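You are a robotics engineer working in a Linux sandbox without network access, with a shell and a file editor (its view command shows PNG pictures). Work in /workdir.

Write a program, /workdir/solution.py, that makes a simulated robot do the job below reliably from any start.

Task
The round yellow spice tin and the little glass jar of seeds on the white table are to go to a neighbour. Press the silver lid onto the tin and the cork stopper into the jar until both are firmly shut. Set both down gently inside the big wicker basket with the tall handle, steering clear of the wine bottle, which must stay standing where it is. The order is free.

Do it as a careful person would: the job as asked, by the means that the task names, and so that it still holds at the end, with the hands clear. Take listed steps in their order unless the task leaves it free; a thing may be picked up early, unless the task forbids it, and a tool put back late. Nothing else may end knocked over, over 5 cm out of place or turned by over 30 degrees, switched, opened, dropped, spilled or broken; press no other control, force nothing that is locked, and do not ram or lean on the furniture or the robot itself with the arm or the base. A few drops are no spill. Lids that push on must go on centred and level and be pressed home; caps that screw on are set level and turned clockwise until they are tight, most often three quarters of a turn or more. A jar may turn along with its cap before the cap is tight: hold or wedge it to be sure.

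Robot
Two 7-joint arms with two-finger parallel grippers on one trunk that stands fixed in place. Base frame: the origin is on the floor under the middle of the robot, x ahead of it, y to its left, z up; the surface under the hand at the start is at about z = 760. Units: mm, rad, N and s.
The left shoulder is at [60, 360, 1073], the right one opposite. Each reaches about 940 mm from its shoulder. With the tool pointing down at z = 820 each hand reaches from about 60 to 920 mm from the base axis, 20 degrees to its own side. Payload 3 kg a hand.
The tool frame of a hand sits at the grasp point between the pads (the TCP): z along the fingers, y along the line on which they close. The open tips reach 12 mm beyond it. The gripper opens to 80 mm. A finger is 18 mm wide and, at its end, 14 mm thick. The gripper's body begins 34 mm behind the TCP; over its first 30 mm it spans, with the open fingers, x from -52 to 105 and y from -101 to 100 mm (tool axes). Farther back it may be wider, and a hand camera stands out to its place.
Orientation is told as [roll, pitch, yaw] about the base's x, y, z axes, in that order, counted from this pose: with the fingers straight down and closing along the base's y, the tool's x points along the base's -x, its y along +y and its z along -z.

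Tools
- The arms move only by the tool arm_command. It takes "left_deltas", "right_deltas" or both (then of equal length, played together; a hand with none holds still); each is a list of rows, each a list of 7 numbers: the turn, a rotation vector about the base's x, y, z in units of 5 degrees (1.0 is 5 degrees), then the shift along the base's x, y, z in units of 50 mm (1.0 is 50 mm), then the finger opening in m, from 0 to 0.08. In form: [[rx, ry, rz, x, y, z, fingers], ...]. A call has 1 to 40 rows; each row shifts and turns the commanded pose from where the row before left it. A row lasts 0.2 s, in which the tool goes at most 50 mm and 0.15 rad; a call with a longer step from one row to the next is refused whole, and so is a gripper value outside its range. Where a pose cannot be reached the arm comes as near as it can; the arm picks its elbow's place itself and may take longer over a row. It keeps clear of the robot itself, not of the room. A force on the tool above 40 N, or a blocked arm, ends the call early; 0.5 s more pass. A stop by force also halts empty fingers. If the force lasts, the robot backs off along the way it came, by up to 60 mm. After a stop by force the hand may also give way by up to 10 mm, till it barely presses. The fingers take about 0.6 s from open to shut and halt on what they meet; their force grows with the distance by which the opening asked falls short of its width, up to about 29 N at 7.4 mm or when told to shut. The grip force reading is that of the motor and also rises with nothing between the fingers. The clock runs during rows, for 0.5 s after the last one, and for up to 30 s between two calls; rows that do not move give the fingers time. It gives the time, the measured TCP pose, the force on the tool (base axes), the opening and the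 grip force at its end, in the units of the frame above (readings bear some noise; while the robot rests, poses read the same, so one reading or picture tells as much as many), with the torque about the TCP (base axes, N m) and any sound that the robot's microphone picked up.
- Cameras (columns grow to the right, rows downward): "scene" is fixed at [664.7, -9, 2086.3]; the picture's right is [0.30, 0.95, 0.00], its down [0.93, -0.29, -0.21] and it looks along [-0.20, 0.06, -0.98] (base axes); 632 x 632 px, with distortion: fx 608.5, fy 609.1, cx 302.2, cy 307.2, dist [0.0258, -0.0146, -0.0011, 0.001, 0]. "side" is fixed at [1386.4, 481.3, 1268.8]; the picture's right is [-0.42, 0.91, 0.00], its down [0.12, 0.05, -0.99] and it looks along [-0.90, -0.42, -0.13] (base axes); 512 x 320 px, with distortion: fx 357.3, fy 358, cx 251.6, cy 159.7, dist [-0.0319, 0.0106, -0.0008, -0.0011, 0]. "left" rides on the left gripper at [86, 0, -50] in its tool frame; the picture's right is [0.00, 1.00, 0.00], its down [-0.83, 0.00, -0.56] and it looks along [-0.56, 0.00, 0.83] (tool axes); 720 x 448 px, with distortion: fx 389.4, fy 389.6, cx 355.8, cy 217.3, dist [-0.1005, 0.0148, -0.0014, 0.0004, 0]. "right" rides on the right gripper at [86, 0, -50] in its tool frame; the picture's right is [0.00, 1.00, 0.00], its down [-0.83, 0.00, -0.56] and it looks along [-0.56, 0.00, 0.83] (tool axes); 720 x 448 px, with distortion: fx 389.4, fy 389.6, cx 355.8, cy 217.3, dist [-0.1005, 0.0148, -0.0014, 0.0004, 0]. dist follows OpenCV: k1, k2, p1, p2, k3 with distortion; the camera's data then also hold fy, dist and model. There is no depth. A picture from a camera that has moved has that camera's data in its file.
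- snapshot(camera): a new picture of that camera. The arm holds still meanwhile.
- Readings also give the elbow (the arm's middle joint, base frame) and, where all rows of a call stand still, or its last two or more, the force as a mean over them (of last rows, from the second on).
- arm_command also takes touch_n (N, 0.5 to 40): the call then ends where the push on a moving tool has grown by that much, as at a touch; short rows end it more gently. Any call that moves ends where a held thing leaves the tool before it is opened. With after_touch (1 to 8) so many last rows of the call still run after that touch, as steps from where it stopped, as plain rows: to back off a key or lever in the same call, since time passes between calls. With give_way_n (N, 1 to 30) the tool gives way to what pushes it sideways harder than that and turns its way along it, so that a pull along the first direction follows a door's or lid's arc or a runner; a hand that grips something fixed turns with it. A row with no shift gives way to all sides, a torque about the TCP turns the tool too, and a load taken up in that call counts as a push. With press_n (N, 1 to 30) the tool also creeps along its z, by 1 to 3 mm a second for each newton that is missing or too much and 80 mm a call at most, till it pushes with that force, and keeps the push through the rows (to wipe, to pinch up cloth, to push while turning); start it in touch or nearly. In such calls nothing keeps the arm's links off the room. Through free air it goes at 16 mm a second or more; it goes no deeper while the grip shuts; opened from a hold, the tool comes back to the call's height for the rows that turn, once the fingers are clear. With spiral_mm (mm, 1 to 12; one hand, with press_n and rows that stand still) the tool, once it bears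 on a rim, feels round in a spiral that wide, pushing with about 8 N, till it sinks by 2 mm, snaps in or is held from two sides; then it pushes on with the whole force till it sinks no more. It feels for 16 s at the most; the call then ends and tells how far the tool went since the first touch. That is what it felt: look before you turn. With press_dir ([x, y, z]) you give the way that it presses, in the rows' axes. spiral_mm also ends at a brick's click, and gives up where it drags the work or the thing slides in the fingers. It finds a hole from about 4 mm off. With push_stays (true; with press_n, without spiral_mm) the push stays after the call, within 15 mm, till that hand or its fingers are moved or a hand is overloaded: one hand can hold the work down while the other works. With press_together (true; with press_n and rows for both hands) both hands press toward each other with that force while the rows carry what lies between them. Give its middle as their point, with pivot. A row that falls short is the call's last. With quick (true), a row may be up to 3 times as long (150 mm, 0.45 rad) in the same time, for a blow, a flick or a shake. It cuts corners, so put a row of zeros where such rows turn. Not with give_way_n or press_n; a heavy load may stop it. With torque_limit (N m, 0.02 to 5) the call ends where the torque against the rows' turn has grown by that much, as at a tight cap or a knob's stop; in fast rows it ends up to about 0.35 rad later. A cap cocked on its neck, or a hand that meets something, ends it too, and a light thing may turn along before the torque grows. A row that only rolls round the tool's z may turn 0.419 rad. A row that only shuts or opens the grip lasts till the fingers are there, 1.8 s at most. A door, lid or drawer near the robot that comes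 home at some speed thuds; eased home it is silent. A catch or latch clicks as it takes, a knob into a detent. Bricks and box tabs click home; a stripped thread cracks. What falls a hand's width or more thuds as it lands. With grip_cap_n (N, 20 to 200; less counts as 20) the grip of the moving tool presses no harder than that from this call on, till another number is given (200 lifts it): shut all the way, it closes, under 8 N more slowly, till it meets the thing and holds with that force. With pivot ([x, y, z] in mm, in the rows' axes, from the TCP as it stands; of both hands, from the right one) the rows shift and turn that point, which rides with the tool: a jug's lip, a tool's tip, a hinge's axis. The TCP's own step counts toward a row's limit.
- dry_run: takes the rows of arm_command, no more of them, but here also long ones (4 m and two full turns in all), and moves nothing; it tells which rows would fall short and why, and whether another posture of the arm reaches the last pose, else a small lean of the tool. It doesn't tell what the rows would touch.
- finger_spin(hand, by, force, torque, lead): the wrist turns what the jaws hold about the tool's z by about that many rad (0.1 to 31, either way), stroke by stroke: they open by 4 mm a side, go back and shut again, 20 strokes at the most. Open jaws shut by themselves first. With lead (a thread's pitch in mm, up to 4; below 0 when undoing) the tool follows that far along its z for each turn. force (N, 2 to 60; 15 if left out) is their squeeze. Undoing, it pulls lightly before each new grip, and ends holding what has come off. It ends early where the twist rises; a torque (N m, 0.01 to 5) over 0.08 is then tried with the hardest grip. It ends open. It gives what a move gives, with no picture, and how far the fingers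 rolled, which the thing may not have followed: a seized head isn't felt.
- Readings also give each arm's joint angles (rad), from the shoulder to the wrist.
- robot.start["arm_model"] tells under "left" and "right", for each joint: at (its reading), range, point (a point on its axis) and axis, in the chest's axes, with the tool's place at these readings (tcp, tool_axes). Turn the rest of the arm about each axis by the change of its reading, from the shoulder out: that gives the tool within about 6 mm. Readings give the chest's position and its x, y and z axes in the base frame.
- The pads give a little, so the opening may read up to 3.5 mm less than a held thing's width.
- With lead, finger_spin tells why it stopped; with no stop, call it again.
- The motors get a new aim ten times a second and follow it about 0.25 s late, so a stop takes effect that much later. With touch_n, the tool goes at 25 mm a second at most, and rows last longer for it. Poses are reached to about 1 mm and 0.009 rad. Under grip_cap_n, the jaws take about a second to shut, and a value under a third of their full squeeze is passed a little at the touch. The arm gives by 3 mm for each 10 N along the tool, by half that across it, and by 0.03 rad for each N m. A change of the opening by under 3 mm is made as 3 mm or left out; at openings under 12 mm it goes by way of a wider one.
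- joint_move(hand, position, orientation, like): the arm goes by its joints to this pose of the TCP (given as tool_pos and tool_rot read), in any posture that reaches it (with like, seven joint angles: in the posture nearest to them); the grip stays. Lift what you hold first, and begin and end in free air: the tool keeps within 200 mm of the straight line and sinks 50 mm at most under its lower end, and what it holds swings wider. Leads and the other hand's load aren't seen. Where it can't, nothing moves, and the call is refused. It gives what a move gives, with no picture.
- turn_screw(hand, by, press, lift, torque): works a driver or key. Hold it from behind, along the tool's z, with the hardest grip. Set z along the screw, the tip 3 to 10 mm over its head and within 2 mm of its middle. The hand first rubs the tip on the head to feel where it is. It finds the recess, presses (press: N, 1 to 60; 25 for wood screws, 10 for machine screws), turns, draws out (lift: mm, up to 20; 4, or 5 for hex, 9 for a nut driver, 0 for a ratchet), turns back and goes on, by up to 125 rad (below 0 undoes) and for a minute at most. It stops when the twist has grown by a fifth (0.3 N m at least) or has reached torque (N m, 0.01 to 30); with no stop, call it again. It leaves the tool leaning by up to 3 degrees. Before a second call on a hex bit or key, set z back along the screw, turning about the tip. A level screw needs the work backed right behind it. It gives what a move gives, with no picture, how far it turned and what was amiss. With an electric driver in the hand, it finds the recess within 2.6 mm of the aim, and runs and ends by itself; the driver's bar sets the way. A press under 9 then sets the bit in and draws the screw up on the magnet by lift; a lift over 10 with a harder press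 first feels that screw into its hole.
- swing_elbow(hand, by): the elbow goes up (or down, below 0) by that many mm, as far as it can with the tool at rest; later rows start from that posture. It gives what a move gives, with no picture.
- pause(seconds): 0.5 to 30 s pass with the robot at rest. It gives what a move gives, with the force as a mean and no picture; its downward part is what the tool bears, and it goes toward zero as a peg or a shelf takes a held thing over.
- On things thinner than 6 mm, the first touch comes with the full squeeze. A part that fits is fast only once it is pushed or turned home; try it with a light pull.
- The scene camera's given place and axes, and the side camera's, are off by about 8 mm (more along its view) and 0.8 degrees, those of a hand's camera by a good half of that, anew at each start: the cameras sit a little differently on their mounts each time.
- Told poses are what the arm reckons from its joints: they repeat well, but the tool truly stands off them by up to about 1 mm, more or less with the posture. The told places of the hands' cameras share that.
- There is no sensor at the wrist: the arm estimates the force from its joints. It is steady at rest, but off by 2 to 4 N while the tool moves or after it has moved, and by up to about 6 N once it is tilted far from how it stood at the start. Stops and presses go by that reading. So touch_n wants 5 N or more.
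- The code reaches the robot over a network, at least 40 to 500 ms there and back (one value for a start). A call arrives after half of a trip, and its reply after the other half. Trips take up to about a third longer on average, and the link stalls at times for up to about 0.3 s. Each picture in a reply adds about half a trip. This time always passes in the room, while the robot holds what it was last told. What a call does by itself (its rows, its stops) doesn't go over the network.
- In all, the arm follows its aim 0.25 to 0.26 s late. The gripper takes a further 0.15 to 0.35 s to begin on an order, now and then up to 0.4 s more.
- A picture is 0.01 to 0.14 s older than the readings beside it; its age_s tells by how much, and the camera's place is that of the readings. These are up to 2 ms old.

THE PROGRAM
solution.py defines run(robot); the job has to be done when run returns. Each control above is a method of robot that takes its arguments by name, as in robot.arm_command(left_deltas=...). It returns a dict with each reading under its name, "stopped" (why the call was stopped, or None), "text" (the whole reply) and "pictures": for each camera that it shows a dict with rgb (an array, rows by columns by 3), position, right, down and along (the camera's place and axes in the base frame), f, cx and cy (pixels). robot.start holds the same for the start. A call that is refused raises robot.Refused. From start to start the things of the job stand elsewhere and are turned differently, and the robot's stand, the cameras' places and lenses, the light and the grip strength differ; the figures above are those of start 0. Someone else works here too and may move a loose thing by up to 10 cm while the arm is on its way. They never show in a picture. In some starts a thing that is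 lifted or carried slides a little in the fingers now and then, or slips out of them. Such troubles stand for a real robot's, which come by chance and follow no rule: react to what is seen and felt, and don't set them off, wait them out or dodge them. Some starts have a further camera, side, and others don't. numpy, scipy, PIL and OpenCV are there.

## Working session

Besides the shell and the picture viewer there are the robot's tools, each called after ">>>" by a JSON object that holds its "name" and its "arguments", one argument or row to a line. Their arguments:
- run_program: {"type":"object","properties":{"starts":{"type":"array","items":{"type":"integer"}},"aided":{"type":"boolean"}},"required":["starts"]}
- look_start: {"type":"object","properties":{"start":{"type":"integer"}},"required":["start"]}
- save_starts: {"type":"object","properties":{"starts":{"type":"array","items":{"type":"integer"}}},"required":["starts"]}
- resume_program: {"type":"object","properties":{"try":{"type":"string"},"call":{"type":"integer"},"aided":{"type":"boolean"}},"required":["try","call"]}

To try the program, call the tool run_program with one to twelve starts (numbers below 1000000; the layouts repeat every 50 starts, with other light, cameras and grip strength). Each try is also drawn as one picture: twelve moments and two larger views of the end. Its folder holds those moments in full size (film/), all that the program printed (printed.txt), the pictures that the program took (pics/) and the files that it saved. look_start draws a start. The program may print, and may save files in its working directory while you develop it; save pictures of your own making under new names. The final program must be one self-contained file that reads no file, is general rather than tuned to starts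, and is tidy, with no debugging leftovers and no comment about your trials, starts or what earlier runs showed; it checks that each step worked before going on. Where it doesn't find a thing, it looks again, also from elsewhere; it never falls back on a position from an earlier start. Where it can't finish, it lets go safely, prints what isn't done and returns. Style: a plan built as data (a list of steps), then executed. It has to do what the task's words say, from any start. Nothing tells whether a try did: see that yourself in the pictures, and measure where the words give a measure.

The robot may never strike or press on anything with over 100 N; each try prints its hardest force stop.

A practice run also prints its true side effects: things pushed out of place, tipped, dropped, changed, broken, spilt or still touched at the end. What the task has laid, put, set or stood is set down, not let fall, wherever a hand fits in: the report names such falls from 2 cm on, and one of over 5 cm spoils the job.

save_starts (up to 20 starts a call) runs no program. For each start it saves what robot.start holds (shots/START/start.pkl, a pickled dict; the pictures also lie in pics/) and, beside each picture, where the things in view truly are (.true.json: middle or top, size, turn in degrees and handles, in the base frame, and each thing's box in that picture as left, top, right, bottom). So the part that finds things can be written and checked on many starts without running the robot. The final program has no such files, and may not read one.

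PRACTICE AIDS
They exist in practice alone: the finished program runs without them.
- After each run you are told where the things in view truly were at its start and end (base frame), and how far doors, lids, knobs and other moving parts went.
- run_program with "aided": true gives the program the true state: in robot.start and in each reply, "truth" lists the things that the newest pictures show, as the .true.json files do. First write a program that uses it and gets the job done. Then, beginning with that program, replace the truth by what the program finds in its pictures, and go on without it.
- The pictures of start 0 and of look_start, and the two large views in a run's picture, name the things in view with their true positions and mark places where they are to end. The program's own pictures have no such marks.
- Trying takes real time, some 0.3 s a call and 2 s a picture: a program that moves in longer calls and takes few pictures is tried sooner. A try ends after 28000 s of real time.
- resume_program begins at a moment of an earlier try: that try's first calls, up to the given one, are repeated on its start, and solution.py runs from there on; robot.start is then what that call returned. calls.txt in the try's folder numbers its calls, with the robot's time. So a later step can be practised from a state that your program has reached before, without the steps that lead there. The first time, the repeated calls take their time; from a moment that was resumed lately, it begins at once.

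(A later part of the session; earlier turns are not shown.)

```bash
cd /workdir && cat src/20_kin.py src/30_arm.py
```

```text
# ---------------------------------------------------------------- arm model

def ball_row(a, b, radius, step):
    """Balls (x, y, z, radius) strung from a to b."""
    count = int(np.ceil(np.linalg.norm(np.subtract(b, a)) / step)) + 1
    return [[*p, radius] for p in np.linspace(a, b, count)]


def hand_balls():
    """Palm, camera and flange as balls in the tool frame."""
    balls = []
    for x, z, radius in ((-9, -46, 12), (9, -46, 12), (0, -64, 22), (0, -84, 24)):
        balls += ball_row((x, radius - 103, z), (x, 103 - radius, z), radius, 1.1 * radius)
    for y in (-7, 7):
        balls += [[x, y, z, 12] for x, z in ((-41, -60), (-41, -80), (84, -50), (95, -57), (86, -66))]
    balls += ball_row((30, 0, -90), (70, 0, -68), 11, 14)
    balls += ball_row((0, 0, -112), (0, 0, -150), 46, 19)
    balls += ball_row((0, -50, -106), (0, -93, -106), 12, 15)
    balls += ball_row((0, 45, -126), (0, 66, -126), 28, 21)
    return np.array(balls)


def finger_balls(opening):
    balls = []
    for side in (-1, 1):
        y = side * opening / 2
        balls += [[x, y + side * 7, z, 7] for x in (-3, 3) for z in (5, -5)]
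        balls += [[0, y + side * 13, -17, 11], [0, y + side * 16, -28, 11]]
    return np.array(balls)


def piece_balls(radius, bottom, top):
    """Balls round an upright piece that reaches from one height to another."""
    return np.array([[(radius - 6) * np.cos(a), (radius - 6) * np.sin(a), z, 7.5]
                     for a in np.arange(8) * np.pi / 4 for z in np.linspace(bottom + 5, top - 5, 3)])


NO_BALLS = np.zeros((0, 4))
HAND_BALLS = hand_balls()
# Wrist and forearm: x runs outward along the link, y along the wrist's bending axis.
WRIST_BALLS = np.array(ball_row((88, 0, 45), (88, 0, -36), 46, 21) + [[44, 0, 0, 50], [0, -5, 0, 50], [0, 19, 0, 49]])
FOREARM_BALLS = np.array(ball_row((0, -30, 0), (0, -81, 0), 52, 18) + ball_row((-45, -90, 0), (-165, -76, 0), 40, 25)
                         + ball_row((-215, -15, 0), (-384, 0, 0), 62, 45) + [[-384, 0, 82, 70]])


class Kinematics:
    """One arm's chain; all methods take a batch of joint vectors."""

    EASY_LOW = np.array([-2.3, -9, -1.7, 0.55, -9, -9, -9])
    EASY_HIGH = np.array([2.3, 9, 1.7, 2.86, 9, 9, 9])

    def __init__(self, model, chest, chest_axes, mirrored):
        self.flip = np.array([1.0, -1.0 if mirrored else 1.0, 1.0])
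        to_base = np.array(chest_axes).T
        self.zero = np.array(model["at"])
        self.low, self.high = np.array(model["range"]).T
        self.points = np.array(model["point"]) @ to_base.T + chest
        self.axes = unit(np.array(model["axis"]) @ to_base.T)
        self.tcp = to_base @ model["tcp"] + chest
        self.tool = to_base @ np.array(model["tool_axes"]).T
        wrist, bend = self.points[5], self.axes[5]
        along = self.axes[4] * np.sign(self.axes[4] @ (wrist - self.points[3]))
        out = unit(self.points[6] - wrist - self.tool[:, 2] * (self.tool[:, 2] @ (self.points[6] - wrist)))
        normal = np.cross(along, bend)
        normal *= np.sign(normal @ (self.points[3] - wrist))
        self.forearm = wrist + FOREARM_BALLS[:, :3] * self.flip @ np.array([along, bend, normal])
        self.wrist = wrist + WRIST_BALLS[:, :3] * self.flip @ np.array([out, bend, self.tool[:, 2]])
        self.shoulder = self.points[0, :2]
        self.skew = np.array([np.cross(np.eye(3), a) for a in self.axes])

    def chain(self, q):
        """The motion (rotation, shift) of every link away from the model's posture."""
        rot, shift, links = np.eye(3)[None], np.zeros((1, 3)), []
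        for i, k in enumerate(self.skew):
            a = (q[:, i] - self.zero[i])[:, None, None]
            own = np.eye(3) + np.sin(a) * k + (1 - np.cos(a)) * (k @ k)
            shift = shift + (rot @ (self.points[i] - own @ self.points[i])[..., None])[..., 0]
            rot = rot @ own
            links.append((rot, shift))
        return links

    def balls(self, q, tool_balls):
        """Centres and radii of the balls that cover forearm, wrist and the given tool parts."""
        links = self.chain(q)
        parts = ((4, self.forearm), (5, self.wrist), (6, self.tcp + tool_balls[:, :3] * self.flip @ self.tool.T))
        centres = [p @ links[i][0].transpose(0, 2, 1) + links[i][1][:, None] for i, p in parts]
        return np.concatenate(centres, 1), np.r_[FOREARM_BALLS[:, 3], WRIST_BALLS[:, 3], tool_balls[:, 3]]

    def follow(self, q, poses, rounds=2, lean=None):
        """Least-motion joints for the poses (with that lean of the elbow), and by how much (mm) they miss them."""
        wanted = axes_of(poses)
        for done in range(rounds + 1):
            links = self.chain(q)
            rot, shift = links[-1]
            tcp = rot @ self.tcp + shift
            twist = Rotation.from_matrix(wanted @ (rot @ self.tool).transpose(0, 2, 1)).as_rotvec()
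            miss = np.c_[poses[:, :3] - tcp, 300 * twist]
            if done == rounds:
                return q, np.linalg.norm(miss, axis=1)
            axes = np.stack([r @ a for (r, _), a in zip(links, self.axes)], 1)
            points = np.stack([r @ p + s for (r, s), p in zip(links, self.points)], 1)
            jac = np.concatenate([np.cross(axes, tcp[:, None] - points), 300 * axes], 2)
            if lean is not None:
                leaning = np.cross(axes, axes[:, 3:4])[..., 2:] * (np.arange(7) < 3)[:, None]
                jac, miss = np.concatenate([jac, 300 * leaning], 2), np.c_[miss, 300 * (lean - axes[:, 3, 2])]
            square = jac.transpose(0, 2, 1) @ jac + 100 * np.eye(miss.shape[1])
            step = (jac @ np.linalg.solve(square, miss[..., None]))[..., 0]
            step /= np.maximum(1, np.abs(step).max(1, keepdims=True) / 0.4)
            q = np.clip(q + step, self.low, self.high)

    def bearing(self, places):
        return np.arctan2(places[..., 1] - self.shoulder[1], places[..., 0] - self.shoulder[0])

    def at_ease(self, place):
        """The place in the same direction from the shoulder at an easy reach."""
        away = place[:2] - self.shoulder
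        return self.shoulder + unit(away) * np.clip(np.linalg.norm(away), 430, 500)

    def posture(self, poses, lean):
        """Joints for the poses with the elbow up, leaning as asked."""
        bearing = self.bearing(poses)
        q = np.tile([0.0, 0.3, 0.0, 1.8, 0.0, 1.0, 0.0], (len(poses), 1))
        q[:, 0] = -self.flip[1] * bearing
        q[:, 6] = wrap(self.flip[1] * (poses[:, 3] - bearing) + np.pi / 4) - np.pi / 4
        return self.follow(q, poses, 8, lean)[0]

    def slack(self, q):
        """How far the joints are from the ends of the range in which the arm moves as modelled."""
        return np.minimum(q - np.maximum(self.low, self.EASY_LOW), np.minimum(self.high, self.EASY_HIGH) - q).min(1)

    def elbow_lean(self, q):
        """The sine of the angle by which the plane of the arm leans from the vertical."""
        rot, _ = self.chain(q)[2]
        return (rot @ self.axes[3])[:, 2]


# ---------------------------------------------------------------- moving an arm

class Arm:
    """One arm: tries ways out on its model, then drives the best one."""

    LEAST_ROOM = 8.0
    PARK = {"left": (300.0, 680.0, 1280.0, 0.0, 0.0), "right": (300.0, -640.0, 1280.0, 0.0, 0.0)}

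    def __init__(self, robot, side, world):
        self.robot, self.side, self.world = robot, side, world
        start = robot.start
        self.model = Kinematics(start["arm_model"][side], np.array(start["chest position"]), start["chest axes"],
                                mirrored=side == "right")
        self.opening, self.pose = 80.0, np.zeros(5)
        self.retreat = []  # the poses that lead out of a tight place
        self.load = None  # the piece in the fingers
        self.load_foot, self.load_frame = np.zeros(3), np.eye(3)  # how it sits, in the tool frame
        self.load_seen = None  # where the camera saw its foot when it was taken, in the tool frame
        self.load_tilt = 0.0  # the tilt at which it was taken
        self.note(start)

    def note(self, reply):
        """Take over the readings of a reply."""
        self.joints = np.array(reply[self.side + "_joint angles"])
        self.width, self.squeeze = reply[self.side + "_grip_width"], reply[self.side + "_grasp_force"]
        self.axes = Rotation.from_euler("xyz", reply[self.side + "_tool_rot"]).as_matrix() @ FINGERS_DOWN
        yaw = self.pose[3] + wrap(np.arctan2(-self.axes[0, 1], self.axes[1, 1]) - self.pose[3])
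        self.pose = np.r_[reply[self.side + "_tool_pos"], yaw, np.arctan2(self.axes[2, 0], -self.axes[2, 2])]

    def in_tool(self, point):
        return (point - self.pose[:3]) @ self.axes

    def load_place(self):
        return self.pose[:3] + self.axes @ self.load_foot, self.axes @ self.load_frame

    def balls(self):
        """Balls round the hand and its load, in the tool frame."""
        load = NO_BALLS
        if self.load:
            sag = SAG if self.load in CAP_OF and self.world.upright(self.load) else 0.0
            load = piece_balls(self.load.radius, -sag, self.world.height(self.load))
            load[:, :3] = self.load_foot + load[:, :3] @ self.load_frame.T
        return np.vstack([HAND_BALLS, finger_balls(self.width), load])

    def finger_blocks(self):
        """Convex bodies round the fingers, for leaving them out of the hand's pictures."""
        profiles = ((10, ((-1, 13), (15, 13), (-1, -10), (18, -10))), (12, ((4, -8), (20, -8), (4, -34), (30, -34))))
        blocks = [[[x, side * (self.width / 2 + y), z] for x in (-half, half) for y, z in corners]
                  for side in (-1, 1) for half, corners in profiles]
        return self.pose[:3] + np.array(blocks) @ self.axes.T

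    def bulk(self):
        """Convex bodies round the whole arm, for leaving it out of other pictures."""
        centres, radii = self.model.balls(self.joints[None], self.balls())
        upper_arm = ball_row(self.model.points[1], centres[0, len(FOREARM_BALLS) - 1], 85, 60)
        ball = lathe((0.6, -0.8), (1, -0.2), (1, 0.2), (0.6, 0.8))[::4]
        return [row[:3] + (row[3] + 8) * ball for row in np.vstack([np.c_[centres[0], radii], upper_arm])]

    # -- planning

    def trace(self, joints, ways, hand, skip=(), hanging=NO_BALLS):
        """Follow ways (rows of poses) on the model: the room on each leg, the strain on the arm, its last joints."""
        rooms, slack, missed = [], np.inf, 0.0
        for start, end in zip(ways.swapaxes(0, 1), ways.swapaxes(0, 1)[1:]):
            room = np.inf
            for share in np.linspace(0, 1, int(travel(end - start).max() / 32) + 2)[bool(rooms):]:
                poses = start + share * (end - start)
                joints, miss = self.model.follow(joints, poses)
                slack, missed = np.minimum(slack, self.model.slack(joints)), np.maximum(missed, miss)
                centres, radii = self.model.balls(joints, hand)
                room = np.minimum(room, (centres[..., 2] - radii)[:, radii > 11].min(1) - TABLE + 10)
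                centres = np.concatenate([centres, poses[:, None, :3] + hanging[:, :3]], 1)
                room = np.minimum(room, (self.world.distance(centres, skip) - np.r_[radii, hanging[:, 3]]).min(1))
            rooms.append(room)
        strain = np.exp(-slack / 0.15) + 10 * np.maximum(missed - 3, 0) + 1000 * np.maximum(0.05 - slack, 0)
        return np.array(rooms).T, strain, joints

    def unease(self, poses, piece):
        """How awkward it is to handle a piece at each pose with the elbow up; infinite where it will not do."""
        hand = np.vstack([HAND_BALLS, finger_balls(2 * piece.radius + APPROACH)])
        rooms, strain, _ = self.trace(self.model.posture(poses, 0.0), np.stack([poses, raised(poses, 60)], 1), hand, [piece])
        room = rooms[:, 0]
        return np.where((room > self.LEAST_ROOM + 2) & (strain < 0.6), 12 * np.exp(-room / 14) + 6 * strain, np.inf)

    def can_follow(self, way, skip):
        """Whether the arm, in its present posture, keeps clear of everything along a way that begins here."""
        way = way + [0, 0, 0, self.pose[3] + wrap(way[0, 3] - self.pose[3]) - way[0, 3], 0]
        rooms, strain, _ = self.trace(self.joints[None], way[None], self.balls(), skip)
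        return rooms.min() >= self.LEAST_ROOM - 2 and strain < 5 and self.reaches(way)

    def reaches(self, way):
        reply = self.robot.dry_run(**{self.side + "_deltas": self.rows(way, 400, 0.5)[:40]})
        return "fall short" not in reply["text"]

    def ways_to(self, tails):
        """Ways from here to each tail (a row of poses): over several heights and either way round."""
        here, ways = self.pose, []
        for tail in tails:
            near = wrap(tail[0][3] - here[3])
            for swing in {near, near - 2 * np.pi * np.sign(near)} if abs(near) > 1 else {near}:
                goal = np.array(tail) + [0, 0, 0, here[3] + swing - tail[0][3], 0]
                low = max(here[2], goal[0, 2])
                for height, eased in itertools.product((low, low + 45, low + 120, max(low, TABLE + 440)), (False, True)):
                    over = np.array([here, (here + goal[0]) / 2, goal[0]])
                    over[:, 2] = height
                    if eased:
                        over[1, :2] = self.model.at_ease(over[1])
                    ways.append(np.vstack([here, over, goal]))
        return np.array(ways)

    def choose(self, tails, skip=(), least_room=LEAST_ROOM):
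        """The best way to one of the tails, or None."""
        ways, hand = self.ways_to(tails), self.balls()
        rooms, strain, joints = self.trace(np.tile(self.joints, (len(ways), 1)), ways, hand, skip)
        cost = (travel(np.diff(ways, axis=1)).sum(1) / 200 + 12 * np.exp(-np.maximum(rooms, -20) / 14).sum(1)
                + 6 * strain + 2 * joints[:, 2] ** 2)
        room_now, strain_now, _ = self.trace(self.joints[None], np.array([[self.pose, self.pose]]), hand, skip)
        fit = ((strain < strain_now + 2) & (rooms[:, 1:].min(1) >= min(least_room, max(room_now.min() - 2, 5)))
               & (rooms[:, 0] >= min(self.LEAST_ROOM, room_now.min() - 2)) & (rooms[:, -1] >= least_room))
        for best in np.flatnonzero(fit)[np.argsort(cost[fit])][:12]:
            if self.reaches(ways[best][1:]):
                return ways[best][1:]
        return None

    def go(self, tails, skip=(), least_room=LEAST_ROOM):
        """Drive to the first pose of the best tail and return that tail."""
        self.back_out()
        way, count = self.choose(tails, skip, least_room), len(tails[0])
        if way is None:
            over = np.r_[self.model.at_ease(np.mean([tail[0] for tail in tails], 0)), SAFE_HEIGHT, 0, self.pose[4]]
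            over[3] = self.model.bearing(over) - self.model.flip[1] * np.pi / 4
            self.swing_to(over)
            way = self.choose(tails, skip, least_room)
        if way is None:
            raise NoWay(f"the {self.side} arm finds no clear way")
        self.move(way[:len(way) - count + 1], step=30 if self.load else 42)
        return way[len(way) - count:]

    # -- driving

    def rows(self, way, step, twist=0.14):
        """Command rows that lead from the measured pose through the poses of a way."""
        rows, pose, axes = [], self.pose, self.axes
        way = np.atleast_2d(way)
        for end in way + [0, 0, 0, 2 * np.pi * np.round((pose[3] - way[0, 3]) / (2 * np.pi)), 0]:
            shift = end - pose
            count = int(np.ceil(max(np.linalg.norm(shift[:3]) / step, np.linalg.norm(shift[3:]) / twist)))
            for between in np.linspace(pose, end, count + 1)[1:]:
                swing = Rotation.from_matrix(axes_of(between) @ axes.T).as_rotvec()
                rows.append([*np.degrees(swing) / 5, *shift[:3] / count / 50, self.opening / 1000])
                axes = axes_of(between)
            pose = end
        return np.array(rows or [self.still()]).tolist()

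    def still(self):
        return [0, 0, 0, 0, 0, 0, self.opening / 1000]

    def send(self, rows, **stops):
        reply = self.robot.arm_command(**{self.side + "_deltas": rows}, **stops)
        self.note(reply)
        self.check_load()
        return reply

    def check_load(self):
        """Raise if the piece has left the fingers; a grip that has gone slack is shut again to make sure."""
        if self.load and self.squeeze < 15:
            self.note(self.robot.arm_command(**{self.side + "_deltas": [self.still()] * 5}))
        if self.load and self.width < CORK.radius:
            piece, self.load = self.load, None
            self.world.foot[piece] = spot(self.pose, 0)
            self.world.tumbled.add(piece)
            raise Trouble(f"the {piece.name} has left the fingers")

    def move(self, way, step=20, **stops):
        """Follow a way through free air."""
        rows = self.rows(way, step)
        for first in range(0, len(rows), 40):
            stopped = self.send(rows[first:first + 40], **stops)["stopped"]
            if stopped:
                raise Trouble(stopped)
        if np.linalg.norm(self.pose[:3] - np.atleast_2d(way)[-1, :3]) > 20:
            raise Trouble(f"the {self.side} hand fell short of its goal")

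    def back_out(self):
        """Leave a tight place by the way that led into it."""
        way = [pose for pose in self.retreat if pose[2] > self.pose[2] + 10]
        if way:
            self.move(way)
        self.retreat = []

    def joint_move(self, pose, joints):
        self.note(self.robot.joint_move(hand=self.side, position=pose[:3].tolist(), like=joints.tolist(),
                                        orientation=[0.0, float(pose[4]), float(wrap(pose[3]))]))
        self.check_load()

    def swing_to(self, pose):
        """Rise above everything and go by the joints to a high pose, elbow up."""
        self.back_out()
        if self.pose[2] < SAFE_HEIGHT - 10:
            tops = [np.r_[xy, SAFE_HEIGHT, self.pose[3] + swing, self.pose[4]]
                    for xy in (self.pose[:2], self.model.at_ease(self.pose)) for swing in (-0.5, 0, 0.5)]
            way = self.choose([[top] for top in tops])
            self.move([np.r_[self.pose[:2], TABLE + 360, self.pose[3:]], tops[4]] if way is None else way, 36)
        self.joint_move(pose, self.model.posture(pose[None], 0.0)[0])

    def take_posture(self, joints):
        """Swing the elbow toward the given joints while the tool stays where it is."""
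        hops, pose = int(np.abs(joints - self.joints).max() / 0.6 + 0.93), self.pose.copy()
        stops = self.model.follow(np.linspace(self.joints, joints, hops + 1), np.tile(pose, (hops + 1, 1)), 6)[0]
        for start, end in zip(stops, stops[1:]):
            centres, radii = self.model.balls(np.linspace(start, end, 6), self.balls())
            if (self.world.distance(centres) - radii).min() < self.LEAST_ROOM:
                break
            self.joint_move(pose, end)

    def park(self):
        goal = np.array(self.PARK[self.side])
        if np.linalg.norm(self.pose[:3] - goal[:3]) > 30:
            self.swing_to(goal)

    def fingers(self, opening):
        self.opening = opening
        self.send([self.still()])

    def feel_down(self, lowest):
        """Lower the hand toward a pose till it bears on something, twice at the same height."""
        touched = np.inf
        for _ in range(8):
            if self.send(self.rows(lowest, 2.0)[:40], touch_n=5.0)["stopped"]:
                if touched - self.pose[2] < 2:
                    return
                touched = self.pose[2]
        raise Trouble(f"the {self.side} hand felt no support where it should")

    def press_till_snap(self):
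        """Press straight down, harder each time, and tell whether a snap was heard."""
        return any("snap" in str(self.send([self.still()] * 7, press_n=force, press_dir=[0, 0, -1]).get("heard"))
                   for force in (18, 24, 29))


# ---------------------------------------------------------------- ways into the basket

@dataclass
class Berth:
    """A place on the basket's floor with the way down to it."""
    arm: Arm
    way: np.ndarray  # poses, from above the rim down to the floor
    joints: np.ndarray  # the posture in which to begin
    room: float


class BerthSearch:
    """Breeds ways into the basket that keep the whole arm clear of rim and handle.

    A candidate is a place on the floor (along and across the basket), the hand's yaw and tilt, the elbow's lean
    and the slopes and bend of the way out. Its kind tells which half of the basket it leaves by
    and which side of the hand faces the handle. With grips (poses), the way ends at one of those instead.
    """

    LOW = np.array([-70, -70, -1.1, 0.0, -0.6, -0.3, -0.6, -60, -60])
    HIGH = np.array([110, 70, 1.1, 0.45, 0.6, 1.0, 0.6, 60, 60])
    RISES = np.array([0.0, 45.0, 130.0, 250.0])

    def __init__(self, arm, pot, inward=0.0, grips=None):
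        self.arm, self.pot, self.inward, self.grips = arm, pot, inward, grips
        self.hand = np.vstack([HAND_BALLS, finger_balls(2 * pot.radius + RELEASE)])
        self.hanging = piece_balls(pot.radius, -POT_GRIP - SAG, arm.world.height(pot) - POT_GRIP)

    def ways(self, genes, kinds):
        along, across, yaw, tilt, _, out, aside, bend_out, bend_aside = genes.T
        world = self.arm.world
        facing, flipped = heading(world.frame[BASKET][:, 0]) + np.pi * (kinds % 2), kinds // 2
        place = world.foot[BASKET][:2] @ [1, 1j] + (along + 1j * across) * np.exp(1j * facing)
        ends = np.c_[place.real, place.imag, np.full(len(genes), TABLE + BASKET_FLOOR + POT_GRIP),
                     facing + yaw + np.pi * flipped, tilt * (1 - 2 * flipped)]
        if self.grips is not None:
            ends[:, :4] = self.grips[np.cos(ends[:, 3:4] - self.grips[:, 3]).argmax(1), :4]
        drift, forward = (out + 1j * aside) * np.exp(1j * facing), np.exp(1j * ends[:, 3])
        back = forward * (drift / forward).real  # the fingers leave the pot without a side step
        steps = np.stack([0 * drift, back, drift, drift], 1) * self.RISES
        steps[:, -1] += (bend_out + 1j * bend_aside) * np.exp(1j * facing)
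        return ends[:, None] + np.stack(np.broadcast_arrays(steps.real, steps.imag, self.RISES, 0.0, 0.0), 2)

    def rate(self, genes, kinds):
        ways, lean = self.ways(genes, kinds), genes[:, 4]
        joints = self.arm.model.posture(ways[:, 0], lean)
        rooms, strain, joints = self.arm.trace(joints, ways, self.hand, [self.pot], self.hanging)
        room = -4 * np.logaddexp.reduce(-rooms / 4, axis=1) + 3 - 8 * strain
        return room - 6 * lean ** 2 - self.inward * genes[:, 0], room, ways, joints

    def best(self, chance):
        genes, kinds = chance.uniform(self.LOW, self.HIGH, (1200, 9)), chance.integers(0, 4, 1200)
        genes[:, 5] = 0.2 + genes[:, 3] + chance.normal(0, 0.15, 1200)
        genes[:, 6:] *= 0.4
        for spread in np.geomspace(0.14, 0.02, 10):
            order = np.argsort(-self.rate(genes, kinds)[0])
            kept = np.sort(np.concatenate([np.flatnonzero(kinds[order] == kind)[:6] for kind in range(4)]))
            parents = order[np.r_[kept, kept[np.minimum(chance.exponential(9, 260).astype(int), len(kept) - 1)]]]
            genes, kinds = genes[parents], kinds[parents]
            genes[len(kept):] += chance.normal(0, spread, (260, 9)) * (self.HIGH - self.LOW)
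            genes = np.clip(genes, self.LOW, self.HIGH)
        score, room, ways, joints = self.rate(genes, kinds)
        best = score.argmax()
        return Berth(self.arm, ways[best, ::-1], joints[best], room[best])
```

```bash
cd /workdir && cat src/40_view.py src/50_eyes.py
```

```text
# ---------------------------------------------------------------- finding shapes in a picture

@dataclass
class Match:
    """A shape fitted to the edges in a picture."""
    foot: np.ndarray
    frame: np.ndarray
    middle: np.ndarray  # of the visible outline
    support: float  # the share of the visible outline that lies on an edge
    visible: float  # the share of the outline that is in view
    on_white: float  # the share of it that has the table's white beside it
    size: float  # how large it looks, as a share of how large it should at its height
    score: float = 0.0


def doubled(normals):
    """Directions with their angles doubled, so that opposite ones agree."""
    return np.c_[normals[:, 0] ** 2 - normals[:, 1] ** 2, 2 * normals[:, 0] * normals[:, 1]]


class View:
    """One picture and where it was taken from."""

    def __init__(self, picture, camera, mount):
        self.picture, self.camera, self.mount = picture, camera, mount
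        self.told_axes = np.array([picture[name] for name in ("right", "down", "along")], float)
        self.remount()
        rgb = np.log(cv2.GaussianBlur(picture["rgb"].astype(np.float32), (0, 0), 0.7) + 16)
        tones = rgb @ np.float32([[1 / 3, 1, 0], [1 / 3, -1, 1], [1 / 3, 0, -1]])
        self.open = np.zeros(rgb.shape[:2], np.uint8)
        self.open[3:-3, 3:-3] = 1
        pixels = self.project(grid(np.arange(380, 860, 6), np.arange(-430, 330, 6), TABLE))
        table = self.sample(tones, pixels[self.shows(pixels)])
        pale = table[(np.abs(table[:, 1] - 0.04) < 0.14) & (np.abs(table[:, 2] - 0.02) < 0.12) & (table[:, 0] > 4.5)]
        self.set_tones(tones - (np.median(pale, 0) if len(pale) > 50 else np.float32([5.3, 0.04, 0.02])), 0.02)

    def set_tones(self, tones, faint):
        dx, dy = (cv2.Sobel(tones, -1, *way, scale=1 / 8) for way in ((1, 0), (0, 1)))
        xx, yy, xy = (dx * dx).sum(2), (dy * dy).sum(2), (dx * dy).sum(2)
        self.grain = np.dstack([xx - yy, 2 * xy]) / (xx + yy + faint ** 2)[..., None]  # edge directions, doubled
        self.tones, self.blurred = tones, {}

    def wicker(self):
        """The same view, showing only how much each pixel is coloured like wicker."""
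        _, red, yellow = np.moveaxis(self.tones, 2, 0)
        share = np.clip(np.minimum(yellow - 0.75 * red - 0.04, red - 0.04) / 0.12, 0, 1)
        share = cv2.morphologyEx(cv2.medianBlur(share, 3), cv2.MORPH_CLOSE, np.ones((7, 7)))
        view = copy.copy(self)
        view.set_tones(np.dstack([cv2.GaussianBlur(share, (0, 0), 1.2) ** 2] * 3), 0.1)
        return view

    def remount(self):
        """Apply the camera's error of place and turn, which is given in its own axes."""
        self.position = self.picture["position"] + self.mount[:3] @ self.told_axes
        self.axes = turn(self.mount[3:]).T @ self.told_axes

    def project(self, points):
        seen = (points - self.position) @ self.axes.T
        depth = np.maximum(seen[..., 2], 1.0)
        x, y = np.clip(seen[..., 0] / depth, -1.6, 1.6), np.clip(seen[..., 1] / depth, -1.6, 1.6)
        k1, k2, p1, p2, k3 = self.picture.get("dist", np.zeros(5))
        r = x * x + y * y
        gain = 1 + r * (k1 + r * (k2 + r * k3))
        x, y = x * gain + 2 * p1 * x * y + p2 * (r + 2 * x * x), y * gain + p1 * (r + 2 * y * y) + 2 * p2 * x * y
        return np.stack([self.picture["cx"] + self.picture["f"] * x,
                         self.picture["cy"] + self.picture.get("fy", self.picture["f"]) * y], -1)

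    def depth(self, points):
        return (points - self.position) @ self.axes[2]

    def scale(self, point):
        """Pixels to the mm at a point."""
        return self.picture["f"] / max(self.depth(point), 40.0)

    @staticmethod
    def sample(image, pixels):
        flat = pixels.reshape(-1, 2).astype(np.float32)
        padded = np.resize(flat, (len(flat) // 1000 + 1, 1000, 2))
        values = cv2.remap(image, padded, None, cv2.INTER_LINEAR).reshape(-1, *image.shape[2:])
        return values[:len(flat)].reshape(pixels.shape[:-1] + image.shape[2:])

    def shows(self, pixels):
        return self.sample(self.open, pixels) > 0

    def is_white(self, pixels):
        """Whether the pixels show the table, in light or shade."""
        lightness, red, yellow = np.moveaxis(self.sample(self.tones, pixels), -1, 0)
        return (lightness > -0.9) & (np.maximum(np.abs(red), np.abs(yellow)) < 0.05 - 0.22 * np.minimum(lightness, -0.3))

    def hide(self, points, margin=1):
        """Leave out the part of the picture that a convex body covers."""
        ahead = points[self.depth(points) > 10]
        if len(ahead):
            hull = cv2.convexHull(self.project(ahead).round().astype(np.int32))
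            cv2.polylines(cv2.fillConvexPoly(self.open, hull, 0), [hull], True, 0, 2 * margin)
            self.blurred = {}

    def outline(self, shape, foot, frame, count):
        """Points along the silhouette of a shape and their outward normals in the picture."""
        clouds = [foot + part @ frame.T for part in shape]
        flats = [self.project(cloud).astype(np.float32) for cloud in clouds]
        hulls = [cv2.convexHull(flat, returnPoints=False)[:, 0] for flat in flats]
        step = sum(cv2.arcLength(flat[hull], True) for flat, hull in zip(flats, hulls)) / count + 1e-6
        front = np.argmin([np.linalg.norm(cloud.mean(0) - self.position) for cloud in clouds])
        points, normals = [], []
        for i, (cloud, flat, hull) in enumerate(zip(clouds, flats, hulls)):
            sides = flat[np.roll(hull, -1)] - flat[hull]
            ends = np.r_[0, np.cumsum(np.linalg.norm(sides, axis=1) + 1e-6)]
            share, side = np.modf(np.interp(np.arange(0, ends[-1], step), ends, np.arange(len(ends))))
            side = side.astype(int) % len(hull)
            on = cloud[hull[side]] + share[:, None] * (cloud[np.roll(hull, -1)[side]] - cloud[hull[side]])
            free = [i == front or cv2.pointPolygonTest(flats[front][hulls[front]], tuple(pixel), False) < 0
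                    for pixel in self.project(on)]
            points.append(on[free])
            normals.append(unit(sides[side][free] @ [[0, -1], [1, 0]] + 1e-9))
        return np.vstack(points), np.vstack(normals)

    def share_shown(self, shape, foot, frame):
        if self.depth(foot + np.vstack(shape) @ frame.T).min() < 20:
            return 0.0
        return self.shows(self.project(self.outline(shape, foot, frame, 44)[0])).mean()

    def scan(self, shape, foot, frame, reach, step):
        """How well the silhouette lies on edges at each place of a square grid round foot: places, scores."""
        points, normals = self.outline(shape, foot, frame, 44)
        ticks = np.arange(-np.ceil(reach / step), np.ceil(reach / step) + 1) * step
        shifts = grid(ticks, ticks)
        blur = max(round(0.45 * step * self.scale(foot)), 1)
        if blur not in self.blurred:
            self.blurred[blur] = cv2.GaussianBlur(self.grain, (0, 0), blur) * self.open[..., None] * np.float32(blur ** 0.5)
        grain = self.sample(self.blurred[blur], self.project(points + shifts[:, :, None]))
        return foot + shifts, (grain * doubled(normals)).sum(3).mean(2)

    def peaks(self, shape, middle, frame, reach, step):
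        """The places within reach of a point, at its height, where the silhouette lies on edges: (score, place)."""
        tiles = int(np.ceil(reach / (20 * step)))
        ticks, corners = (2 * np.arange(tiles) + 1 - tiles) * reach / tiles, np.array([-1, 0, 1]) * reach / tiles
        found = []
        for foot in middle + grid(ticks, ticks).reshape(-1, 3):
            probes = foot + np.vstack([grid(corners, corners).reshape(-1, 3), shape[0][::8] @ frame.T])
            if self.shows(self.project(probes)).any() and self.depth(probes).min() > 20:
                places, scores = self.scan(shape, foot, frame, reach / tiles, step)
                tops = (scores == ndimage.maximum_filter(scores, 7)) & (scores > 0.08)
                found += zip(scores[tops], places[tops])
        return sorted(found, key=lambda peak: -peak[0])

    def fit(self, shape, foot, frame, reach, turns=(0, 0, 0)):
        """Draw a shape onto the edges within reach of it, with that spread of its turns; it keeps its height."""
        start, start_frame, scale = foot, frame, self.scale(foot)
        motion, freedom = np.zeros(6), np.r_[[min(20 / scale, 20)] * 3, turns]
        for span in np.maximum(reach * scale * np.array([1, 1, 0.7, 0.5, 0.35, 0.25, 0.25]), [3, 3, 2.5, 2.5, 2, 2, 2]):
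            points, normals = self.outline(shape, foot, frame, 120)
            pixels = self.project(points)
            offsets, strength = self.edges(pixels, normals, span)
            nudges = [*np.eye(3)[:, None], *(np.cross(axis, points - foot) / 100 for axis in np.eye(3))]
            jac = np.stack([((self.project(points + n) - pixels) * normals).sum(1) for n in nudges], 1)
            jac *= [1, 1, 1, 100, 100, 100] * freedom
            step = np.zeros(6)
            for trust in span * np.array([1, 0.6, 0.4, 0.3]) + 0.3:
                weight = strength / (1 + ((offsets - jac @ step) / trust) ** 2) ** 2 / 8
                step = np.linalg.solve((jac.T * weight) @ jac + np.eye(6), (jac.T * weight) @ offsets - motion)
            motion += step
            foot, frame = start + (motion * freedom)[:3], turn((motion * freedom)[3:]) @ start_frame
        points, normals = self.outline(shape, foot, frame, 120)
        pixels = self.project(points)
        shown, strength = self.shows(pixels), self.edges(pixels, normals, 1.5 + 0.3 * scale)[1]
        white = self.is_white(pixels + (2 + 3 * scale) * normals)
        count, ray = max(shown.sum(), 1), points.mean(0) - self.position
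        size = 1 + (start[2] - foot[2]) / min(ray[2], -1.0)
        return Match(foot + (size - 1) * ray, frame, self.position + size * ray, strength.sum() / count, shown.mean(),
                     (white & shown).sum() / count, size)

    def edges(self, pixels, normals, span):
        """The offset along each normal to the clearest edge that runs across it, and how clear that is (0 to 1)."""
        ticks = np.arange(-np.ceil(2 * span) - 1, np.ceil(2 * span) + 2) / 2
        lines = pixels[:, None] + ticks[:, None] * normals[:, None]
        tangents = normals[:, None, ::-1] * [1, -1]
        tones = np.mean([self.sample(self.tones, lines + k * tangents) for k in (-1.5, 0, 1.5)], 0)
        slope = np.pad(np.linalg.norm(tones[:, 2:] - tones[:, :-2], axis=2), ((0, 0), (1, 1)), mode="edge")
        peak = (slope[:, 1:-1] > slope[:, :-2]) & (slope[:, 1:-1] > slope[:, 2:])
        best = (peak * np.sqrt(slope[:, 1:-1]) * (1 - 0.5 * (ticks[1:-1] / ticks[-1]) ** 2)).argmax(1) + 1
        before, top, after = (slope[np.arange(len(pixels)), best + k] for k in (-1, 0, 1))
        offsets = ticks[best] + np.clip(0.25 * (after - before) / (2 * top - before - after + 1e-9), -0.5, 0.5)
        found = pixels + offsets[:, None] * normals
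        clear = np.clip((self.sample(self.grain, found) * doubled(normals)).sum(1) * 1.5, 0, 1)
        return offsets, clear * peak.any(1) * self.shows(found) * self.shows(pixels)

    def tones_of(self, shape, foot, frame):
        """The median tone of each part of a shape; None where too little of it shows."""
        clouds = [foot + part @ frame.T for part in shape]
        front = min(clouds, key=lambda cloud: np.linalg.norm(cloud.mean(0) - self.position))
        cover, tones = cv2.convexHull(self.project(front).astype(np.float32)), []
        for cloud in clouds:
            middle = cloud.mean(0)
            pixels = self.project(np.vstack([middle + (cloud[::5] - middle) * share for share in (0.3, 0.55, 0.8)]))
            free = self.shows(pixels) & [cloud is front or cv2.pointPolygonTest(cover, tuple(p), True) < -2 for p in pixels]
            tones.append(np.median(self.sample(self.tones, pixels[free]), 0) if free.mean() > 0.2 else None)
        return tones


# ---------------------------------------------------------------- keeping track of things

class Eyes:
    """Keeps the world up to date from the cameras; a Kalman filter also learns how each sits on its mount."""

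    CAMERAS = ("scene", "left", "right")
    MOUNT_SPREAD = [10, 10, 16, 0.011, 0.011, 0.011] + 2 * [3.5, 3.5, 8, 0.006, 0.006, 0.009]
    TABLE_MIDDLE, TABLE_REACH = (650.0, 0.0), 600.0

    def __init__(self, robot, world, arms):
        self.robot, self.world, self.arms = robot, world, arms
        self.mounts = np.zeros((3, 6))
        self.doubt = np.diag(np.r_[self.MOUNT_SPREAD, np.full(2 * len(THINGS), 100)] ** 2)
        self.weight = dict.fromkeys(THINGS, 0.0)  # of the looks that have gone into each thing's frame
        self.known = set()  # things that a hand's camera has recognised

    def look(self, camera, wanted=()):
        """Take a picture, update the world from it and return what it shows: thing -> match."""
        world, view, seen = self.world, self.view(camera), {}
        missing = {thing for thing in wanted if thing not in world.foot}
        for arm in self.arms:
            if arm.load and arm.side == camera:
                seen.update(self.look_at_load(view, arm))
        for thing in sorted(world.foot, key=lambda thing: np.linalg.norm(world.middle(thing) - view.position)):
            stance = world.foot[thing], world.frame[thing]
            shown = view.share_shown(world.shape(thing), *stance)
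            if shown > 0.3 and thing not in world.tumbled:
                reach = min(8 + 3 * np.sqrt(np.trace(self.expect(view, thing, world.middle(thing))[1])), 40)
                for match in self.matches(view, thing, [stance], reach, expected=thing in self.known)[:1]:
                    seen[thing] = self.record(view, thing, match)
            if thing not in seen and (thing in wanted or shown > 0.75 and thing in PIECES):
                missing.add(thing)
            elif thing not in world.tumbled:
                self.hide(view, thing)
        for group in ([BASKET], [BOTTLE], PIECES):
            seen.update(self.search(view, [thing for thing in group if thing in missing]))
        if camera != "scene":
            self.known.update(thing for thing, match in seen.items() if match.score > 0.6)
        return seen

    def view(self, camera):
        """A new picture, with the robot left out."""
        view = View(self.robot.snapshot(camera=camera)["pictures"][camera], camera, self.mounts[self.CAMERAS.index(camera)])
        for arm in self.arms:
            for cloud in arm.finger_blocks() if arm.side == camera else arm.bulk():
                view.hide(cloud)
        return view

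    def hide(self, view, thing):
        """Leave a thing out of the picture; the basket stays, since pieces are seen against it."""
        for part in self.world.shape(thing) if thing is not BASKET else ():
            view.hide(self.world.foot[thing] + part @ self.world.frame[thing].T, 3)

    def look_at_load(self, view, arm):
        """See how the piece in the fingers sits, and leave it out of the picture."""
        foot, frame = arm.load_place()
        matches = self.matches(view, arm.load, [(foot, frame)], 7, expected=True)
        for part in self.world.shape(arm.load):
            view.hide((matches[0].foot if matches else foot) + part @ frame.T, 4)
        return {arm.load: match for match in matches[:1]}

    def bare_table(self):
        """Points on the table round which the scene camera sees nothing but its white."""
        view, spots = self.view("scene"), grid(np.arange(400, 830, 35), np.arange(-480, 420, 35), TABLE).reshape(-1, 3)
        pixels = view.project(spots[:, None] + lathe((35, 0), (70, 0)))
        return spots[(view.shows(pixels) & view.is_white(pixels)).mean(1) > 0.97]

    # -- matching

    def matches(self, view, thing, stances, reach, count=2, expected=False):
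        """The likely matches for a thing within reach of the stances (foot, frame), the best first."""
        shape, step = self.world.shape(thing), {BASKET: 12.0, BOTTLE: 6.0}.get(thing, 3.0)
        view = view.wicker() if thing is BASKET else view
        peaks = [(*peak, frame) for foot, frame in stances for peak in view.peaks(shape, foot, frame, reach, step)[:count]]
        matches = []
        for _, foot, frame in sorted(peaks, key=lambda peak: -peak[0])[:count + len(stances)]:
            turning = thing is BASKET or abs(frame[2, 2]) < 0.9
            matches.append(view.fit(shape, foot, frame, 1.2 * step, (0, 0, 0.15 * turning)))
            matches[-1].score = self.rate(view, thing, matches[-1], expected)
        return sorted((match for match in matches if match.score > 0.45), key=lambda match: -match.score)

    def rate(self, view, thing, match, expected):
        """How much a match looks like the thing, from 0 to 1; where it is expected, its outline is nearly enough."""
        world, shape = self.world, self.world.shape(thing)
        tones = view.tones_of(shape, match.foot, match.frame)
        score = match.support * min(match.visible / (0.35 if expected else 0.6), 1) ** 2 / (1 + ((match.size - 1) / 0.12) ** 4)
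        if thing is BASKET:
            return score * (tones[0] is not None and tones[0][0] > 0.4)
        odd = [0.0 if tone is None else np.sum(((tone - np.clip(tone, part.least_tone, part.most_tone)) / [0.2, 0.06, 0.08]) ** 2)
               for part, tone in zip(world.parts(thing), tones)]
        if thing in world.shut:
            odd[0] = min(odd[0], 0.4)  # the side of a pot may show only its label
        if expected:
            return score / (1 + 0.1 * sum(odd))
        on_floor = (match.foot + np.vstack(shape) @ match.frame.T)[:, 2].min() > TABLE + BASKET_FLOOR / 2
        if on_floor != world.in_basket(match.foot, 0 if on_floor else 15):
            return 0.0
        return score / (1 + sum(odd)) * (0.9 if on_floor else 0.4 + 0.6 * min(match.on_white / 0.7, 1))

    def stances(self, thing, xy):
        """The ways (foot, frame) in which a thing may be resting at a place."""
        world, frames, floors = self.world, [self.world.frame[thing]], [0.0]
        if thing is BASKET:
            frames = [turn(UP * yaw) for yaw in np.arange(12) * np.pi / 12]
        elif thing in world.tumbled:
            ends_differ = thing in CAP_OF  # a cap on its edge keeps the way it was thought to face
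            yaws = heading(frames[0][:, 2]) + np.arange(-3, 9 if ends_differ else 3) * np.pi / 6
            frames = [np.eye(3), *(turn(UP * yaw) @ turn([0, np.pi / 2, 0]) for yaw in yaws)]
            frames += [FINGERS_DOWN] * ends_differ
        if thing in PIECES and world.in_basket(spot(xy, 0), 90 if thing in world.tumbled else 0):
            floors.append(BASKET_FLOOR)
        return [(world.rest(thing, xy, frame, floor), frame) for frame in frames for floor in floors]

    def search(self, view, things):
        """Look widely for things that are not where they were, giving each place to the one it suits best."""
        world, options = self.world, []
        for thing in things:
            if thing in world.foot and (thing in self.known or thing not in PIECES):
                xy, reach, count = world.middle(thing), 180 if thing in world.tumbled else 120, 3
            else:
                xy, reach, count = self.TABLE_MIDDLE, self.TABLE_REACH, 10
            options.append([None, *self.matches(view, thing, self.stances(thing, xy), reach, count)[:3]])

        def worth(choice):
            taken = [match for match in choice if match]
            clash = any(np.linalg.norm((a.middle - b.middle)[:2]) < 28 for a, b in itertools.combinations(taken, 2))
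            return -1 if clash else sum(match.score for match in taken)

        found = {thing: match for thing, match in zip(things, max(itertools.product(*options), key=worth)) if match}
        for thing, match in found.items():
            world.foot.pop(thing, None)
            self.record(view, thing, match)
            self.hide(view, thing)
        return found

    # -- filtering

    @staticmethod
    def slot(thing):
        return slice(18 + 2 * THINGS.index(thing), 20 + 2 * THINGS.index(thing))

    def loosen(self, thing, spread):
        """Take it that a thing is only within that spread of where it is thought to be."""
        slot, self.weight[thing] = self.slot(thing), 0.0
        self.doubt[slot, :] = self.doubt[:, slot] = 0
        self.doubt[slot, slot] = np.eye(2) * spread ** 2

    def expect(self, view, thing, point, sureness=1.0):
        """How the place seen for a thing depends on the unknowns, and its covariance."""
        ray, first = point - view.position, 6 * self.CAMERAS.index(view.camera)
        flatten = np.c_[np.eye(2), -ray[:2] / min(ray[2], -1.0)]
        link = np.zeros((2, len(self.doubt)))
        link[:, first:first + 6] = -flatten @ np.r_[view.axes, np.cross(view.axes, ray)].T
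        link[:, self.slot(thing)] = np.eye(2)
        noise = np.hypot(0.6 + thing.height / 200, 0.4 / view.scale(point)) / sureness
        return link, link @ self.doubt @ link.T + noise ** 2 * flatten @ flatten.T

    def record(self, view, thing, match):
        """Work a match into the places of all things and the cameras' mounts."""
        world, sureness = self.world, min(match.support * match.visible + 0.1, 1) ** 3
        surprise = (match.foot - world.foot.get(thing, match.foot))[:2]
        link, spread = self.expect(view, thing, match.middle, sureness)
        if thing not in world.foot or surprise @ np.linalg.solve(spread, surprise) > 25:
            self.loosen(thing, 100)
            world.foot[thing], surprise = match.foot, np.zeros(2)
            link, spread = self.expect(view, thing, match.middle, sureness)
        self.weight[thing] += sureness ** 2
        swing = Rotation.from_matrix(match.frame @ world.frame[thing].T).as_rotvec()
        world.frame[thing] = turn(swing * sureness ** 2 / self.weight[thing]) @ world.frame[thing]
        gain = self.doubt @ link.T @ np.linalg.inv(spread)
        change = gain @ surprise
        self.doubt -= gain @ spread @ gain.T
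        self.mounts += change[:18].reshape(3, 6)
        for other in world.foot:
            world.foot[other] = world.foot[other] + np.r_[change[self.slot(other)], 0]
        view.remount()
        return match
```

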